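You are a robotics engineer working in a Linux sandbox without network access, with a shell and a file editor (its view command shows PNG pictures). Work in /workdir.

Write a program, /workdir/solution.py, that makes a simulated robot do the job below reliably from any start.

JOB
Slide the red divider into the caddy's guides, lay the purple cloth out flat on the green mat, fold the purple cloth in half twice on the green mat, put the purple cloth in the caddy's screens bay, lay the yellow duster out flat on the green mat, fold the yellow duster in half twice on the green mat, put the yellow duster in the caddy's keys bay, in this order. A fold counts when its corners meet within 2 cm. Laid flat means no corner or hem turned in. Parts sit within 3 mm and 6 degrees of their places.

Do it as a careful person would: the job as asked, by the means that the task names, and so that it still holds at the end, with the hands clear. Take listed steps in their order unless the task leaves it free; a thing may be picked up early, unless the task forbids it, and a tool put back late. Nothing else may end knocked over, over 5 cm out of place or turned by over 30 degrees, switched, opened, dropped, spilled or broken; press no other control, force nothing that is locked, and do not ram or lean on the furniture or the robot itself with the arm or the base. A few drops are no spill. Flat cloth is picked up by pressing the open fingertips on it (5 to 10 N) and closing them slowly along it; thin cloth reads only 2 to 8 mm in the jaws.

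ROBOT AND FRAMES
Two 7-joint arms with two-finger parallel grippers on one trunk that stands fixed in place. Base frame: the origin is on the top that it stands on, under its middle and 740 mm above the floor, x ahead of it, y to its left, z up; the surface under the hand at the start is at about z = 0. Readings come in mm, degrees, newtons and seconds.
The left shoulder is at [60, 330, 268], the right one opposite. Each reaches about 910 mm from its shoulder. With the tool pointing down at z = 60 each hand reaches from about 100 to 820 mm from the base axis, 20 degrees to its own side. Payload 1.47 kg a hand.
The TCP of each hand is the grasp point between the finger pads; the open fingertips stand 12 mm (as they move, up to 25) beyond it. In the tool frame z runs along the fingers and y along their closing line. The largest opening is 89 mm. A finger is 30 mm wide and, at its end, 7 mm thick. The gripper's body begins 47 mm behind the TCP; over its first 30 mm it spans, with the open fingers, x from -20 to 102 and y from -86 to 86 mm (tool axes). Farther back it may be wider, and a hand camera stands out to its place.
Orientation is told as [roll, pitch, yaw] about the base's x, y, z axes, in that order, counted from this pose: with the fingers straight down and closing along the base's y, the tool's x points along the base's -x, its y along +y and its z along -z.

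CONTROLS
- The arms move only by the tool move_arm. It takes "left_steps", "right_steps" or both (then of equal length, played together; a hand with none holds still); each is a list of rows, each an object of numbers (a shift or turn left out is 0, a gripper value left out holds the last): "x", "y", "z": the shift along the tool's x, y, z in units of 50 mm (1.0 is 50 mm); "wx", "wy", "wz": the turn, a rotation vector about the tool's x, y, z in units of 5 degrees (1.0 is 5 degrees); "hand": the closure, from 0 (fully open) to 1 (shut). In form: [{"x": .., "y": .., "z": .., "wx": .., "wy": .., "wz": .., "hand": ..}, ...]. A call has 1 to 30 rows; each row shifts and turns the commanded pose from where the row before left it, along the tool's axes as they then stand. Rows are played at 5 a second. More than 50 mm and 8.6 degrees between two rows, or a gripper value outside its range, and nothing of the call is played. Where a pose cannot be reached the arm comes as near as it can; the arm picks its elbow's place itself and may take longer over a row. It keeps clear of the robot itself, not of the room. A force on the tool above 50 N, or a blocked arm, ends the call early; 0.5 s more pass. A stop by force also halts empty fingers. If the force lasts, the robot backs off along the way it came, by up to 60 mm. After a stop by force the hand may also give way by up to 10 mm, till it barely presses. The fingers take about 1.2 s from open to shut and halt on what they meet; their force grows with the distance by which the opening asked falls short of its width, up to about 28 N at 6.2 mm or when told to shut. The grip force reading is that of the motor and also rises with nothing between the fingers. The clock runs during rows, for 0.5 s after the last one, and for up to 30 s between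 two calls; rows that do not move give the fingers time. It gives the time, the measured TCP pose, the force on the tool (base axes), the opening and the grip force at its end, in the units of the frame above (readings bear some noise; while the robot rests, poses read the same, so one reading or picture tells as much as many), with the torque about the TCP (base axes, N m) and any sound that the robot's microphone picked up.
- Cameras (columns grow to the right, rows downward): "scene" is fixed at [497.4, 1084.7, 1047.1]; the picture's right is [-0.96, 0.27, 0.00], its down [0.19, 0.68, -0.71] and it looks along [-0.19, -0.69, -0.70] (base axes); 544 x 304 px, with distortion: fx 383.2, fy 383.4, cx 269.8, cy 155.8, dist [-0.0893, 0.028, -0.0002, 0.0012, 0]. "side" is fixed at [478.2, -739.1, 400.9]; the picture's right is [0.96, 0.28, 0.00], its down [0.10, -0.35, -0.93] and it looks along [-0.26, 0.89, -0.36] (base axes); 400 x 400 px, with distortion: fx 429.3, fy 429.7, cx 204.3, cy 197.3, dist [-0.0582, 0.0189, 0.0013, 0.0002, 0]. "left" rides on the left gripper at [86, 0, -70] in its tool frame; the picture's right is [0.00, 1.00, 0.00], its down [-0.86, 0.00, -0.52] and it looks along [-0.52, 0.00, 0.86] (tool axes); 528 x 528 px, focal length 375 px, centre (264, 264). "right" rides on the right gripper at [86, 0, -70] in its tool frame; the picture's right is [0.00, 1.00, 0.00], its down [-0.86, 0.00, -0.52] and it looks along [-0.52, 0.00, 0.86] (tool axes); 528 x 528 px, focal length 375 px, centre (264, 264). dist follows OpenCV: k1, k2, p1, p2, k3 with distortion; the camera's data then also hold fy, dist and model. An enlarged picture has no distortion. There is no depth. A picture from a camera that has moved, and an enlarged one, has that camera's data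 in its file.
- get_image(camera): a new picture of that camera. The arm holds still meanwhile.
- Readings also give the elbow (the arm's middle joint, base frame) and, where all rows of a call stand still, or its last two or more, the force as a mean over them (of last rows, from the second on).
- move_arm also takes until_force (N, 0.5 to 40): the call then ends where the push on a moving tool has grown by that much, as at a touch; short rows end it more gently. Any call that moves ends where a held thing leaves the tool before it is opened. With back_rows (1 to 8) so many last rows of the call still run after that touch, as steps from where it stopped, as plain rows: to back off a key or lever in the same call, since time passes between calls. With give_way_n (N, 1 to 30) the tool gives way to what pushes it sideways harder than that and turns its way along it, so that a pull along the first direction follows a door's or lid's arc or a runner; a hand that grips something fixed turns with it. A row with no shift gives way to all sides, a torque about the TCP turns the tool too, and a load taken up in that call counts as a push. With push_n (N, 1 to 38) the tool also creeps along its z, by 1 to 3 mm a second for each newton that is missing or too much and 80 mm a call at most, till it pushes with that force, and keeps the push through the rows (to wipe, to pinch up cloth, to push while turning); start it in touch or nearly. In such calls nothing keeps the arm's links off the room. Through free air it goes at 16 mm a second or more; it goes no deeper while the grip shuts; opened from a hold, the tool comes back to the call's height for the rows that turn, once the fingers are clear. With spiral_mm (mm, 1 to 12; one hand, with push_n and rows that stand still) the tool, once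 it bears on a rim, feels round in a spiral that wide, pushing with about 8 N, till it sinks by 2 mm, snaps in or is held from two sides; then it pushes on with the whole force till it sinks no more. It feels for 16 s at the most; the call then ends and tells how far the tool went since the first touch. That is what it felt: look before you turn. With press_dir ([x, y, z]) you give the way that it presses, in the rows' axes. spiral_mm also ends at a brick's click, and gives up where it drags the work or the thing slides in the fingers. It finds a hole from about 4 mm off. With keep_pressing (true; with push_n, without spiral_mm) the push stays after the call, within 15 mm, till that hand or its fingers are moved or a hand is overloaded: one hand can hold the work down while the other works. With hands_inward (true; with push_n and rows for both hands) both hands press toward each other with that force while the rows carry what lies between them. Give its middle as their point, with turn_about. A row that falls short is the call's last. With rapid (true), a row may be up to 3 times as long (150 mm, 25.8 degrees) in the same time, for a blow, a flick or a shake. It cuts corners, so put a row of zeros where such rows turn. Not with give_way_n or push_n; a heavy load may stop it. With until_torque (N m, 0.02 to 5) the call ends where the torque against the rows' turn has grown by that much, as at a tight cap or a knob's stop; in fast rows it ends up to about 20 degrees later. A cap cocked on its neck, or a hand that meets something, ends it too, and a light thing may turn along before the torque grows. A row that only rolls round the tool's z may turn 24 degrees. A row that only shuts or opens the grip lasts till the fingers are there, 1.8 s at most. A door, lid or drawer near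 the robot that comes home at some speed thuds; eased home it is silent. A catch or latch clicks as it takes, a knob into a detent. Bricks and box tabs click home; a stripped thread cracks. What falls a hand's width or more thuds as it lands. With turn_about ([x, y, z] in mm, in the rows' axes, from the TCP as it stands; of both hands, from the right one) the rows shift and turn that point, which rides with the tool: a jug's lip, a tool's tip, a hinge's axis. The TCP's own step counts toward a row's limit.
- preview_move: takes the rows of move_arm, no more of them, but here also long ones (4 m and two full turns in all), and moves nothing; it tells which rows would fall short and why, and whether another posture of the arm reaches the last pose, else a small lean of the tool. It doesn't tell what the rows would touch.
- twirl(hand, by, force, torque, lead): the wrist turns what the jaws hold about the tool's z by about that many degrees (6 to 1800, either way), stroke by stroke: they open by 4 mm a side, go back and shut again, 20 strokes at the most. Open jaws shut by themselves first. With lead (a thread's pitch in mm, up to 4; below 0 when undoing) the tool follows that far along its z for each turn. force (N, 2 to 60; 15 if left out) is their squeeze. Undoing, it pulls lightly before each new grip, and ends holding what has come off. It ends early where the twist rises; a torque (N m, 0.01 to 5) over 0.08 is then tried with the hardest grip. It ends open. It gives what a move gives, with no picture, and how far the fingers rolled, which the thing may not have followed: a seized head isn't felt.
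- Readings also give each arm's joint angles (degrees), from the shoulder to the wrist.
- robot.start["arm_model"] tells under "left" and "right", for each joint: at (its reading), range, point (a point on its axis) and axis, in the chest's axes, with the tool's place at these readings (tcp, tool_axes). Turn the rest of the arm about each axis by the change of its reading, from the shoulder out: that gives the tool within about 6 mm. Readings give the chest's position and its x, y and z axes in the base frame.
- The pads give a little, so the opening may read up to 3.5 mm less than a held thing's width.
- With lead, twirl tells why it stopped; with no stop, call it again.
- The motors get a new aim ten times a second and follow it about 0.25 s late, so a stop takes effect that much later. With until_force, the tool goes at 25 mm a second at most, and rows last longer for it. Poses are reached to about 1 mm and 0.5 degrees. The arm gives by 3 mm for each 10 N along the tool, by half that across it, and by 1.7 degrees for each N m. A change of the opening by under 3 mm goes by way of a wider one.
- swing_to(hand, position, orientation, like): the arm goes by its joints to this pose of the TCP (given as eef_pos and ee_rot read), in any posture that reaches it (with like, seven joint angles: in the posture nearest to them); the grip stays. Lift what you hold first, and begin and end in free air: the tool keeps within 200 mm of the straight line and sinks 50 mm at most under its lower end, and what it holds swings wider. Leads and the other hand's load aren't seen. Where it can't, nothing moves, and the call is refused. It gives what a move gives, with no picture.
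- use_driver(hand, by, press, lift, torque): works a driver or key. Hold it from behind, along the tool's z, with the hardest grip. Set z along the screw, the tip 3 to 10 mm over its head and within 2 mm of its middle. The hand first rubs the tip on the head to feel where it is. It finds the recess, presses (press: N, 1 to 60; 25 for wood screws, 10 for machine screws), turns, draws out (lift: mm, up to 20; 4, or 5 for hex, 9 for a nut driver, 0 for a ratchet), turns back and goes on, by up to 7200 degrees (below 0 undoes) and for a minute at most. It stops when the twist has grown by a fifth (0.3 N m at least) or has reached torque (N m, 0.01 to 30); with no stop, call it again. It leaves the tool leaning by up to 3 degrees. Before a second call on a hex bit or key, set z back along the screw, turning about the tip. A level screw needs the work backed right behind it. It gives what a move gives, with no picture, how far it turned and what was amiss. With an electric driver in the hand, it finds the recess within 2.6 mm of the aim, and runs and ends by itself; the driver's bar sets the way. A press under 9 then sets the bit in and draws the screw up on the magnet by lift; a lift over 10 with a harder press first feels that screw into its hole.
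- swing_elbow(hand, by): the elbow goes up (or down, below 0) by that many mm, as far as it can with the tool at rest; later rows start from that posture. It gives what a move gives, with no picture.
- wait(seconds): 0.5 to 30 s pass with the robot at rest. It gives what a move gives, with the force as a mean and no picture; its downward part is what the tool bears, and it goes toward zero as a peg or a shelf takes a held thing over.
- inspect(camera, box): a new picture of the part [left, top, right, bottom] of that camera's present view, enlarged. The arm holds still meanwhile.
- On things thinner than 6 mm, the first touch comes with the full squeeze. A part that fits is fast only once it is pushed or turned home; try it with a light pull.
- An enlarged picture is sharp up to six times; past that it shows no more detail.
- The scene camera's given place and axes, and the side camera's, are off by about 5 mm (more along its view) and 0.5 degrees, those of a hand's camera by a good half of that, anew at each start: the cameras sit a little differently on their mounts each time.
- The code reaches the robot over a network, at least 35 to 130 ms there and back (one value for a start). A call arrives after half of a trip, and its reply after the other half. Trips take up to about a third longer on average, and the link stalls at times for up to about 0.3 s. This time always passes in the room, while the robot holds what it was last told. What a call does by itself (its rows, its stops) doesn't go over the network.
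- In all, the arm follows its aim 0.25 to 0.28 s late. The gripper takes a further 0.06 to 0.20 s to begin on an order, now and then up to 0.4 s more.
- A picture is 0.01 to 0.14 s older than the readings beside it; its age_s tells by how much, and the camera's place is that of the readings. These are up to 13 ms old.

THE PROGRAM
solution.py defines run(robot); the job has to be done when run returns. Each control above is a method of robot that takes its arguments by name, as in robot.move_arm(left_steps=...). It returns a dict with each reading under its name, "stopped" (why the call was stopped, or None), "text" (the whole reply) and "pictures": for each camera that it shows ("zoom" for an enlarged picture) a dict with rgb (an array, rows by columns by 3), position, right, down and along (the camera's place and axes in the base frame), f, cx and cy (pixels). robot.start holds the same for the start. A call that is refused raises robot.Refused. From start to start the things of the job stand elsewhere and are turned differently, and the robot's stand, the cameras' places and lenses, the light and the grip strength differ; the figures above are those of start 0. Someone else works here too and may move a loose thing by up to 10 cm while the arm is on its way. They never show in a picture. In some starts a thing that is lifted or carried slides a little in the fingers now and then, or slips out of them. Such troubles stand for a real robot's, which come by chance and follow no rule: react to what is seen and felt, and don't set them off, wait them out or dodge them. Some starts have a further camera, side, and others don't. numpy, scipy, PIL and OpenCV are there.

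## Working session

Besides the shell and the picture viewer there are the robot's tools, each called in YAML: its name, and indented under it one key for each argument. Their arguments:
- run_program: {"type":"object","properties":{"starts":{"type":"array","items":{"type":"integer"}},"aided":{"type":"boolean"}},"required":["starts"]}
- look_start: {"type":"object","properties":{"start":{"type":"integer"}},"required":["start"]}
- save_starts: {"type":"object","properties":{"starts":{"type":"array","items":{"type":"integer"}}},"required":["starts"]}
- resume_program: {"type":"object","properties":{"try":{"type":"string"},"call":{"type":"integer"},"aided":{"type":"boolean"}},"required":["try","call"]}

Start 0 reads:
t: 0.0
left_eef_pos: [342.8, 519.5, 349.8]
left_ee_rot: [0.0, 0.0, 0.0]
left_contact_force: [-0.4, 0.4, 0.6]
left_ft_torque: [-0.01, -0.02, 0.01]
left_opening: 88.9
left_grip_force: 0.0
left_joint angles: [-51.1, -27.4, 13.0, 122.2, 6.0, 84.7, 140.0]
left_elbow: [13.3, 253.3, 552.2]
right_eef_pos: [389.3, 42.9, 290.0]
right_ee_rot: [0.0, 0.0, 0.0]
right_contact_force: [-0.2, 0.1, 0.4]
right_ft_torque: [-0.02, 0.03, 0.0]
right_opening: 88.9
right_grip_force: 0.1
right_joint angles: [43.8, 3.6, 4.9, 102.4, -0.3, 73.9, -131.2]
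right_elbow: [107.1, -278.6, 555.3]
chest position: [-0.1, 0.0, 267.9]
chest axes: [[1.0, 0.0, 0.0], [0.0, 1.0, 0.0], [0.0, 0.0, 1.0]]
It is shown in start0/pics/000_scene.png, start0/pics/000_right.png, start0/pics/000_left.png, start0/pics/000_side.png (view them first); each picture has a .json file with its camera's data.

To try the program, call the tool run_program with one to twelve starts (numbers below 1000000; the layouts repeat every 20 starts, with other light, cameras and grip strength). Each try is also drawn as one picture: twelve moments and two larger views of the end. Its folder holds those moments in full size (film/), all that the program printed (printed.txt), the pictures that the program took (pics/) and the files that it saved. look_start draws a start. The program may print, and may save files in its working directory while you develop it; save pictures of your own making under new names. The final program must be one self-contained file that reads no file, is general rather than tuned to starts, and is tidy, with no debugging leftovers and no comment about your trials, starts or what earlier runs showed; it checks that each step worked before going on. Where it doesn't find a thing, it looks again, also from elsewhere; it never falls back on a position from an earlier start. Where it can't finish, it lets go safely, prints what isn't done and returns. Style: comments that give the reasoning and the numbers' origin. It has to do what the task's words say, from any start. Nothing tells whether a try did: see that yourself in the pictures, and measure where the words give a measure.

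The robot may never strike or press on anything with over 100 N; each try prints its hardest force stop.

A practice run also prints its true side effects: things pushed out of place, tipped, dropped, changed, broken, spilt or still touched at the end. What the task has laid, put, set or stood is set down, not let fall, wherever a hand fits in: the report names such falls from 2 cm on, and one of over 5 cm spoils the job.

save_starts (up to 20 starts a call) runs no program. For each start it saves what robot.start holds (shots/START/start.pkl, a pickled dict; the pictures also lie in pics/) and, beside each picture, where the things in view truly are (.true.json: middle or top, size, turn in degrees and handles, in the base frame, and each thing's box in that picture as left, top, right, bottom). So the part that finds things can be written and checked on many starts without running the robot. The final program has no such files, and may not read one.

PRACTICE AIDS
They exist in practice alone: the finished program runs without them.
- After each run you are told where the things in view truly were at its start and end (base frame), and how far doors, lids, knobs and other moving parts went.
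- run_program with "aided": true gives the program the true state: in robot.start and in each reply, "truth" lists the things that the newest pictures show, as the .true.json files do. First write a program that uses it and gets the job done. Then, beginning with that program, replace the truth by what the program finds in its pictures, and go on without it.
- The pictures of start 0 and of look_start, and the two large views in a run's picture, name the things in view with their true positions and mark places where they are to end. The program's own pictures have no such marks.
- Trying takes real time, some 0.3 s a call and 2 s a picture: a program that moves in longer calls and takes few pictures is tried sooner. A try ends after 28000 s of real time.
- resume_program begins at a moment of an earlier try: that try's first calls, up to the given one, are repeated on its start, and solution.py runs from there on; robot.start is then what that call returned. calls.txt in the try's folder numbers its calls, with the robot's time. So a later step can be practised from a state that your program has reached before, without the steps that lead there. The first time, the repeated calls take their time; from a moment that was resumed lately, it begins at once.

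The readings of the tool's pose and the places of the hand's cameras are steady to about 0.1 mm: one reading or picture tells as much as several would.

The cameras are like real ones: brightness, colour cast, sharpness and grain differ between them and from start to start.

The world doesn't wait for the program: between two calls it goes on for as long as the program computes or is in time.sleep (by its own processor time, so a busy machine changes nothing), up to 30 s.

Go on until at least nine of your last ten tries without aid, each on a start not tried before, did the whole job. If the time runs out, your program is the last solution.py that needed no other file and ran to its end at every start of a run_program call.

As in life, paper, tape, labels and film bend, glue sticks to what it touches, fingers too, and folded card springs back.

```bash
cd /workdir; ls -laR . | head -50; nproc; free -g; python3 -c "import cv2, numpy, scipy; print(cv2.__version__, numpy.__version__, scipy.__version__)"; for f in start0/pics/*.json; do echo $f; cat $f; echo; done
```

```text
.:
total 16
drwxr-xr-x  4 agent agent 4096 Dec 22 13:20 .
drwxr-xr-x 22 root  root  4096 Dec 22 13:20 ..
drwxr-xr-x  2 agent agent 4096 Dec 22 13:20 pics
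drwxr-xr-x  3 agent agent 4096 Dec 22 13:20 start0

./pics:
total 8
drwxr-xr-x 2 agent agent 4096 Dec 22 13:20 .
drwxr-xr-x 4 agent agent 4096 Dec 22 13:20 ..

./start0:
total 12
drwxr-xr-x 3 agent agent 4096 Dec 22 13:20 .
drwxr-xr-x 4 agent agent 4096 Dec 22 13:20 ..
drwxr-xr-x 2 agent agent 4096 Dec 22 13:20 pics

./start0/pics:
total 1004
drwxr-xr-x 2 agent agent   4096 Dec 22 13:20 .
drwxr-xr-x 3 agent agent   4096 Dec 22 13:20 ..
-rw-r--r-- 1 agent agent    192 Jan  1  1970 000_left.json
-rw-r--r-- 1 agent agent 304332 Jan  1  1970 000_left.png
-rw-r--r-- 1 agent agent    192 Jan  1  1970 000_right.json
-rw-r--r-- 1 agent agent 272491 Jan  1  1970 000_right.png
-rw-r--r-- 1 agent agent    273 Jan  1  1970 000_scene.json
-rw-r--r-- 1 agent agent 207152 Jan  1  1970 000_scene.png
-rw-r--r-- 1 agent agent    270 Jan  1  1970 000_side.json
-rw-r--r-- 1 agent agent 209612 Jan  1  1970 000_side.png
2
               total        used        free      shared  buff/cache   available
Mem:               3           0           3           0           0           3
Swap:              0           0           0
4.12.0 2.3.5 1.16.1
start0/pics/000_left.json
{"position": [256.4, 520.0, 419.2], "right": [0.0001, 1.0, -0.0011], "down": [0.8564, 0.0005, 0.5162], "along": [0.5162, -0.001, -0.8564], "f": 374.8, "cx": 264.0, "cy": 264.0, "age_s": 0.038}
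start0/pics/000_right.json
{"position": [302.5, 43.1, 360.9], "right": [0.0004, 1.0, -0.0016], "down": [0.8564, 0.0004, 0.5164], "along": [0.5164, -0.0015, -0.8564], "f": 374.8, "cx": 264.0, "cy": 264.0, "age_s": 0.046}
start0/pics/000_scene.json
{"position": [497.4, 1084.7, 1047.1], "right": [-0.962, 0.2732, 0.0], "down": [0.1918, 0.6754, -0.7121], "along": [-0.1945, -0.685, -0.7021], "f": 383.2, "cx": 269.8, "cy": 155.8, "fy": 383.4, "dist": [-0.0893, 0.028, -0.0002, 0.0012, 0], "model": "radial", "age_s": 0.045}
start0/pics/000_side.json
{"position": [478.2, -739.1, 400.9], "right": [0.9611, 0.2761, 0.0], "down": [0.1008, -0.3509, -0.931], "along": [-0.257, 0.8948, -0.365], "f": 429.3, "cx": 204.3, "cy": 197.3, "fy": 429.7, "dist": [-0.0582, 0.0189, 0.0013, 0.0002, 0], "model": "radial", "age_s": 0.044}
```

View /workdir/start0/pics/000_scene.png

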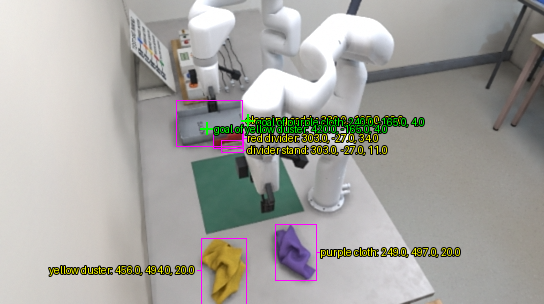

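View /workdir/start0/pics/000_right.png

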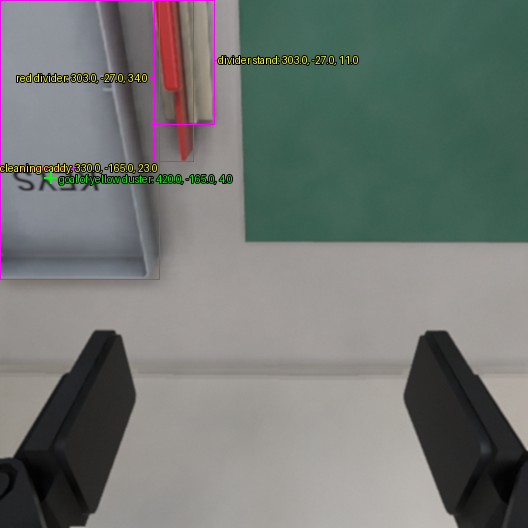

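View /workdir/start0/pics/000_left.png

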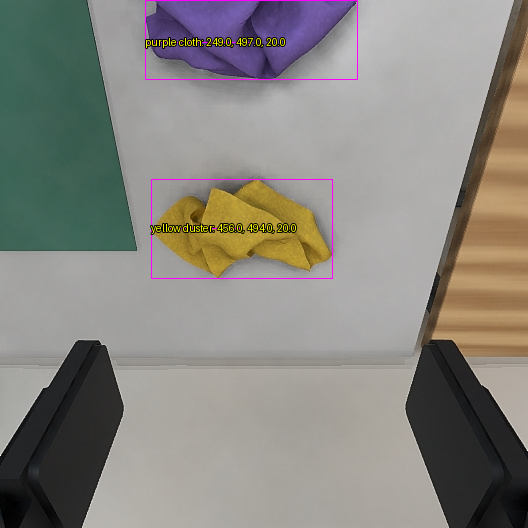

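View /workdir/start0/pics/000_side.png

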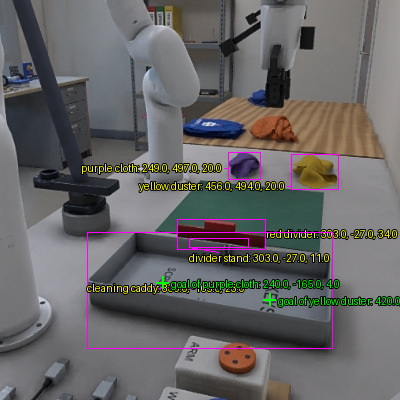

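save_starts:
  starts: [0,1,2,3,4,5,6,7,8,9,10,11,12,13,14,15,16,17,18,19]

```text
shots/0: start.pkl, pics/000_scene.true.json, pics/000_right.true.json, pics/000_left.true.json, pics/000_side.true.json
shots/1: start.pkl, pics/000_scene.true.json, pics/000_right.true.json, pics/000_left.true.json, pics/000_side.true.json
shots/2: start.pkl, pics/000_scene.true.json, pics/000_right.true.json, pics/000_left.true.json, pics/000_side.true.json
shots/3: start.pkl, pics/000_scene.true.json, pics/000_right.true.json, pics/000_left.true.json, pics/000_side.true.json
shots/4: start.pkl, pics/000_scene.true.json, pics/000_right.true.json, pics/000_left.true.json, pics/000_side.true.json
shots/5: start.pkl, pics/000_scene.true.json, pics/000_right.true.json, pics/000_left.true.json, pics/000_side.true.json
shots/6: start.pkl, pics/000_scene.true.json, pics/000_right.true.json, pics/000_left.true.json, pics/000_side.true.json
shots/7: start.pkl, pics/000_scene.true.json, pics/000_right.true.json, pics/000_left.true.json, pics/000_side.true.json
shots/8: start.pkl, pics/000_scene.true.json, pics/000_right.true.json, pics/000_left.true.json, pics/000_side.true.json
shots/9: start.pkl, pics/000_scene.true.json, pics/000_right.true.json, pics/000_left.true.json, pics/000_side.true.json
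shots/10: start.pkl, pics/000_scene.true.json, pics/000_right.true.json, pics/000_left.true.json, pics/000_side.true.json
shots/11: start.pkl, pics/000_scene.true.json, pics/000_right.true.json, pics/000_left.true.json, pics/000_side.true.json
shots/12: start.pkl, pics/000_scene.true.json, pics/000_right.true.json, pics/000_left.true.json, pics/000_side.true.json
shots/13: start.pkl, pics/000_scene.true.json, pics/000_right.true.json, pics/000_left.true.json, pics/000_side.true.json
shots/14: start.pkl, pics/000_scene.true.json, pics/000_right.true.json, pics/000_left.true.json, pics/000_side.true.json
shots/15: start.pkl, pics/000_scene.true.json, pics/000_right.true.json, pics/000_left.true.json, pics/000_side.true.json
shots/16: start.pkl, pics/000_scene.true.json, pics/000_right.true.json, pics/000_left.true.json, pics/000_side.true.json
shots/17: start.pkl, pics/000_scene.true.json, pics/000_right.true.json, pics/000_left.true.json, pics/000_side.true.json
shots/18: start.pkl, pics/000_scene.true.json, pics/000_right.true.json, pics/000_left.true.json, pics/000_side.true.json
shots/19: start.pkl, pics/000_scene.true.json, pics/000_right.true.json, pics/000_left.true.json, pics/000_side.true.json
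```

```bash
cd /workdir; ls shots/0 shots/0/pics; cat shots/0/pics/000_scene.true.json; echo; cat shots/0/pics/000_side.true.json; python3 -c "
import pickle
s=pickle.load(open('shots/0/start.pkl','rb'))
for k,v in s.items():
    if k=='pictures':
        for c,p in v.items(): print(c,{a:(b.shape if a=='rgb' else b) for a,b in p.items()})
    else: print(k,repr(v))
"
```

```text
shots/0:
pics
start.pkl

shots/0/pics:
000_left.json
000_left.png
000_left.true.json
000_right.json
000_right.png
000_right.true.json
000_scene.json
000_scene.png
000_scene.true.json
000_side.json
000_side.png
000_side.true.json
{"time_s": 0.0, "things": [{"name": "red divider", "centre": [303.0, -27.0, 34.0], "size": [172.0, 12.0, 58.0], "yaw": -1.0, "tilt": 0, "foot_top_z": [5.0, 63.0], "box": [213, 131, 243, 148]}, {"name": "purple cloth", "centre": [249.0, 497.0, 20.0], "corners": [[193.0, 580.0, 1.0], [224.0, 420.0, 24.0], [275.0, 422.0, 5.0], [233.0, 602.0, 3.0]], "top_z": 54.0, "own_corners": [[263.0, 506.0, 1.0], [242.0, 410.0, 1.0], [243.0, 420.0, 2.0], [193.0, 580.0, 1.0]], "lies_open": 0.21, "box": [275, 224, 316, 280]}, {"name": "green mat", "top": [320.0, 190.0, 2.0], "size": [336.0, 336.0], "yaw": 90.0}, {"name": "caddy's screens bay", "top": [240.0, -165.0, 4.0], "size": [172.0, 168.0], "yaw": -90.0}, {"name": "yellow duster", "centre": [456.0, 494.0, 20.0], "corners": [[434.0, 576.0, 3.0], [444.0, 396.0, 1.0], [508.0, 423.0, 1.0], [494.0, 608.0, 1.0]], "top_z": 60.0, "own_corners": [[497.0, 484.0, 1.0], [463.0, 382.0, 1.0], [393.0, 466.0, 38.0], [493.0, 584.0, 1.0]], "lies_open": 0.28, "box": [201, 238, 246, 306]}, {"name": "caddy's keys bay", "top": [420.0, -165.0, 4.0], "size": [172.0, 168.0], "yaw": -90.0}, {"name": "divider stand", "centre": [303.0, -27.0, 11.0], "size": [120.0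, 44.0, 22.0], "yaw": -1.0, "tilt": 0, "foot_top_z": [0.0, 22.0], "box": [221, 140, 243, 152]}, {"name": "cleaning caddy", "centre": [330.0, -165.0, 23.0], "size": [180.0, 360.0, 45.0], "yaw": -90.0, "tilt": 0, "foot_top_z": [0.0, 45.0], "box": [176, 100, 242, 146]}]}
{"time_s": 0.0, "things": [{"name": "red divider", "centre": [303.0, -27.0, 34.0], "size": [172.0, 12.0, 58.0], "yaw": -1.0, "tilt": 0, "foot_top_z": [5.0, 63.0], "box": [177, 219, 265, 249]}, {"name": "purple cloth", "centre": [249.0, 497.0, 20.0], "corners": [[193.0, 580.0, 1.0], [224.0, 420.0, 24.0], [275.0, 422.0, 5.0], [233.0, 602.0, 3.0]], "top_z": 54.0, "own_corners": [[263.0, 506.0, 1.0], [242.0, 410.0, 1.0], [243.0, 420.0, 2.0], [193.0, 580.0, 1.0]], "lies_open": 0.21, "box": [228, 152, 260, 179]}, {"name": "green mat", "top": [320.0, 190.0, 2.0], "size": [336.0, 336.0], "yaw": 90.0}, {"name": "caddy's screens bay", "top": [240.0, -165.0, 4.0], "size": [172.0, 168.0], "yaw": -90.0}, {"name": "yellow duster", "centre": [456.0, 494.0, 20.0], "corners": [[434.0, 576.0, 3.0], [444.0, 396.0, 1.0], [508.0, 423.0, 1.0], [494.0, 608.0, 1.0]], "top_z": 60.0, "own_corners": [[497.0, 484.0, 1.0], [463.0, 382.0, 1.0], [393.0, 466.0, 38.0], [493.0, 584.0, 1.0]], "lies_open": 0.28, "box": [291, 154, 338, 189]}, {"name": "caddy's keys bay", "top": [420.0, -165.0, 4.0], "size": [172.0, 168.0], "yaw": -90.0}, {"name": "divider stand", "centre": [303.0, -27.0, 11.0], "size": [120.0, 44.0, 22.0], "yaw": -1.0, "tilt": 0, "foot_top_z": [0.0, 22.0], "box": [189, 238, 248, 247]}, {"name": "cleaning caddy", "centre": [330.0, -165.0, 23.0], "size": [180.0, 360.0, 45.0], "yaw": -90.0, "tilt": 0, "foot_top_z": [0.0, 45.0], "box": [87, 232, 332, 348]}]}stopped None
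text 't: 0.0\nleft_eef_pos: [342.8, 519.5, 349.8]\nleft_ee_rot: [0.0, 0.0, 0.0]\nleft_contact_force: [-0.4, 0.4, 0.6]\nleft_ft_torque: [-0.01, -0.02, 0.01]\nleft_opening: 88.9\nleft_grip_force: 0.0\nleft_joint angles: [-51.1, -27.4, 13.0, 122.2, 6.0, 84.7, 140.0]\nleft_elbow: [13.3, 253.3, 552.2]\nright_eef_pos: [389.3, 42.9, 290.0]\nright_ee_rot: [0.0, 0.0, 0.0]\nright_contact_force: [-0.2, 0.1, 0.4]\nright_ft_torque: [-0.02, 0.03, 0.0]\nright_opening: 88.9\nright_grip_force: 0.1\nright_joint angles: [43.8, 3.6, 4.9, 102.4, -0.3, 73.9, -131.2]\nright_elbow: [107.1, -278.6, 555.3]\nchest position: [-0.1, 0.0, 267.9]\nchest axes: [[1.0, 0.0, 0.0], [0.0, 1.0, 0.0], [0.0, 0.0, 1.0]]'
t 0.0
left_eef_pos [342.8, 519.5, 349.8]
left_ee_rot [0.0, 0.0, 0.0]
left_contact_force [-0.4, 0.4, 0.6]
left_ft_torque [-0.01, -0.02, 0.01]
left_opening 88.9
left_grip_force 0.0
left_joint angles [-51.1, -27.4, 13.0, 122.2, 6.0, 84.7, 140.0]
left_elbow [13.3, 253.3, 552.2]
right_eef_pos [389.3, 42.9, 290.0]
right_ee_rot [0.0, 0.0, 0.0]
right_contact_force [-0.2, 0.1, 0.4]
right_ft_torque [-0.02, 0.03, 0.0]
right_opening 88.9
right_grip_force 0.1
right_joint angles [43.8, 3.6, 4.9, 102.4, -0.3, 73.9, -131.2]
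right_elbow [107.1, -278.6, 555.3]
chest position [-0.1, 0.0, 267.9]
chest axes [[1.0, 0.0, 0.0], [0.0, 1.0, 0.0], [0.0, 0.0, 1.0]]
scene {'position': array([ 497.4, 1084.7, 1047.1]), 'right': array([-0.962 ,  0.2732,  0.    ]), 'down': array([ 0.1918,  0.6754, -0.7121]), 'along': array([-0.1945, -0.685 , -0.7021]), 'f': 383.2, 'cx': 269.8, 'cy': 155.8, 'fy': 383.4, 'dist': array([-0.0893,  0.028 , -0.0002,  0.0012,  0.    ]), 'model': 'radial', 'age_s': 0.045, 'rgb': (304, 544, 3)}
right {'position': array([302.5,  43.1, 360.9]), 'right': array([ 4.0e-04,  1.0e+00, -1.6e-03]), 'down': array([8.564e-01, 4.000e-04, 5.164e-01]), 'along': array([ 0.5164, -0.0015, -0.8564]), 'f': 374.8, 'cx': 264.0, 'cy': 264.0, 'age_s': 0.046, 'rgb': (528, 528, 3)}
left {'position': array([256.4, 520. , 419.2]), 'right': array([ 1.0e-04,  1.0e+00, -1.1e-03]), 'down': array([8.564e-01, 5.000e-04, 5.162e-01]), 'along': array([ 0.5162, -0.001 , -0.8564]), 'f': 374.8, 'cx': 264.0, 'cy': 264.0, 'age_s': 0.038, 'rgb': (528, 528, 3)}
side {'position': array([ 478.2, -739.1,  400.9]), 'right': array([0.9611, 0.2761, 0.    ]), 'down': array([ 0.1008, -0.3509, -0.931 ]), 'along': array([-0.257 ,  0.8948, -0.365 ]), 'f': 429.3, 'cx': 204.3, 'cy': 197.3, 'fy': 429.7, 'dist': array([-0.0582,  0.0189,  0.0013,  0.0002,  0.    ]), 'model': 'radial', 'age_s': 0.044, 'rgb': (400, 400, 3)}
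arm_model {'left': {'at': [-51.1, -27.44, 13.04, 122.2, 5.99, 84.66, 139.95], 'range': [[-175.0, 175.0], [-116.0, 118.0], [-175.0, 175.0], [-3.0, 181.0], [-175.0, 175.0], [-95.0, 178.0], [-175.0, 175.0]], 'point': [[60.0, 330.0, 0.0], [60.0, 330.0, 0.0], [-24.8, 224.9, 260.1], [12.9, 252.8, 283.6], [284.7, 470.6, 328.5], [284.7, 470.6, 328.5], [342.9, 519.5, 231.5]], 'axis': [[0.0, 0.0, -1.0], [-0.7782, 0.628, 0.0], [0.2894, 0.3586, -0.8875], [-0.6325, 0.7676, 0.1039], [-0.7622, -0.6406, 0.0931], [-0.6434, 0.7655, 0.0], [0.0, 0.0, 1.0]], 'slides': [False, False, False, False, False, False, False], 'tcp': [342.9, 519.5, 81.7], 'tool_axes': [[-1.0, 0.0, 0.0], [0.0, 1.0, 0.0], [0.0, 0.0, -1.0]]}, 'right': {'at': [43.84, 3.63, 4.88, 102.45, -0.33, 73.94, -131.19], 'range': [[-175.0, 175.0], [-116.0, 118.0], [-175.0, 175.0], [-3.0, 181.0], [-175.0, 175.0], [-95.0, 178.0], [-175.0, 175.0]], 'point': [[60.0, -330.0, 0.0], [60.0, -330.0, 0.0], [73.4, -317.2, 292.4], [107.9, -277.8, 289.1], [339.2, -14.3, 268.8], [339.2, -14.3, 268.8], [389.2, 42.9, 171.8]], 'axis': [[0.0, 0.0, 1.0], [-0.6927, 0.7212, 0.0], [0.0457, 0.0438, 0.998], [-0.7514, 0.6598, 0.0054], [0.6329, 0.7231, -0.2767], [-0.7525, 0.6586, -0.0001], [0.0001, -0.0001, -1.0]], 'slides': [False, False, False, False, False, False, False], 'tcp': [389.2, 42.9, 22.0], 'tool_axes': [[-1.0, 0.0, -0.0001], [0.0, 1.0, -0.0001], [0.0001, -0.0001, -1.0]]}}
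```

```bash
cd /workdir; mkdir -p tmp; python3 -c "
import pickle,numpy as np,cv2,json
ims=[]
for i in range(20):
    s=pickle.load(open(f'shots/{i}/start.pkl','rb'))
    im=s['pictures']['scene']['rgb'][:,:,::-1].copy()
    print(i,im.shape,s['pictures']['scene']['position'],s['left_eef_pos'],s['right_eef_pos'],list(s['pictures']), s['pictures']['left']['rgb'].shape, s['chest position'])
    im=cv2.resize(im,(480,270))
    cv2.putText(im,str(i),(5,20),0,0.7,(0,0,255),2)
    ims.append(im)
cv2.imwrite('tmp/all.png',np.vstack([np.hstack(ims[i*4:i*4+4]) for i in range(5)]))
"
```

```text
0 (304, 544, 3) [ 497.4 1084.7 1047.1] [342.8, 519.5, 349.8] [389.3, 42.9, 290.0] ['scene', 'right', 'left', 'side'] (528, 528, 3) [-0.1, 0.0, 267.9]
1 (304, 544, 3) [-537.3  649.  1079.7] [428.2, 476.9, 260.9] [387.9, 54.1, 327.8] ['scene', 'right', 'left', 'side'] (528, 528, 3) [-0.1, -0.1, 267.9]
2 (304, 544, 3) [570.6 887.1 691. ] [342.8, 509.7, 349.7] [484.5, 71.3, 271.5] ['scene', 'right', 'left', 'side'] (528, 528, 3) [0.1, -0.2, 268.1]
3 (304, 544, 3) [-429.5  521.   680. ] [392.3, 506.8, 324.1] [462.4, 21.3, 244.6] ['scene', 'right', 'left', 'side'] (528, 528, 3) [0.1, 0.0, 268.0]
4 (304, 544, 3) [-1257.    937.8  1547.3] [375.0, 519.6, 345.9] [385.5, 68.3, 313.7] ['scene', 'right', 'left', 'side'] (528, 528, 3) [0.0, 0.1, 267.8]
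5 (304, 544, 3) [-838.4  674.8 1337.1] [385.7, 511.6, 301.6] [386.8, 61.1, 339.1] ['scene', 'right', 'left', 'side'] (528, 528, 3) [0.1, -0.2, 268.0]
6 (304, 544, 3) [ 130.2 1216.9  894.9] [422.2, 481.9, 278.6] [462.6, 14.7, 287.9] ['scene', 'right', 'left', 'side'] (528, 528, 3) [0.0, 0.1, 267.9]
7 (304, 544, 3) [-25.2 743.7 847.7] [372.7, 483.8, 344.8] [389.9, 39.0, 332.8] ['scene', 'right', 'left', 'side'] (528, 528, 3) [0.0, 0.1, 267.9]
8 (304, 544, 3) [ 424.7  902.8 1220.6] [454.0, 471.3, 312.7] [505.5, 24.4, 260.3] ['scene', 'right', 'left', 'side'] (528, 528, 3) [-0.1, -0.2, 268.0]
9 (304, 544, 3) [-498.8  525.6 1140.8] [418.1, 439.2, 246.0] [387.5, 56.5, 335.0] ['scene', 'right', 'left', 'side'] (528, 528, 3) [-0.0, 0.2, 268.0]
10 (304, 544, 3) [446.5 886.7 745.4] [309.3, 476.6, 299.1] [462.9, 8.4, 301.9] ['scene', 'right', 'left', 'side'] (528, 528, 3) [-0.1, 0.1, 268.1]
11 (304, 544, 3) [203.3 930.5 710.1] [396.0, 482.5, 338.0] [453.4, 91.3, 249.0] ['scene', 'right', 'left', 'side'] (528, 528, 3) [-0.0, -0.0, 268.1]
12 (304, 544, 3) [-11.3 735.5 858.6] [354.7, 452.3, 349.9] [462.3, 16.5, 331.9] ['scene', 'right', 'left', 'side'] (528, 528, 3) [-0.1, -0.1, 268.0]
13 (304, 544, 3) [  21.8 1149.9  964.8] [372.1, 516.8, 342.5] [462.7, 9.1, 249.3] ['scene', 'right', 'left', 'side'] (528, 528, 3) [-0.1, 0.0, 268.1]
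14 (304, 544, 3) [ 546.8 1075.  1044. ] [299.9, 387.1, 267.0] [523.2, 16.1, 257.4] ['scene', 'right', 'left', 'side'] (528, 528, 3) [0.1, -0.1, 268.1]
15 (304, 544, 3) [ 162.4 -655.1  646. ] [368.6, 491.9, 316.5] [461.4, 36.6, 243.0] ['scene', 'right', 'left', 'side'] (528, 528, 3) [-0.1, -0.0, 267.9]
16 (304, 544, 3) [-705.1  518.4 1505.3] [364.2, 527.2, 349.8] [458.4, 63.8, 248.4] ['scene', 'right', 'left', 'side'] (528, 528, 3) [0.0, 0.1, 268.0]
17 (304, 544, 3) [ 99.3 899.  726.8] [388.9, 509.4, 342.3] [461.2, 39.3, 244.3] ['scene', 'right', 'left', 'side'] (528, 528, 3) [0.1, -0.0, 268.0]
18 (304, 544, 3) [-404.5  451.4  752.5] [394.5, 505.0, 272.9] [461.1, 39.3, 273.6] ['scene', 'right', 'left', 'side'] (528, 528, 3) [0.0, -0.1, 267.9]
19 (304, 544, 3) [ 487.3 -644.8  631.3] [387.1, 510.8, 282.7] [384.4, 74.4, 337.8] ['scene', 'right', 'left', 'side'] (528, 528, 3) [-0.2, -0.0, 268.1]
```

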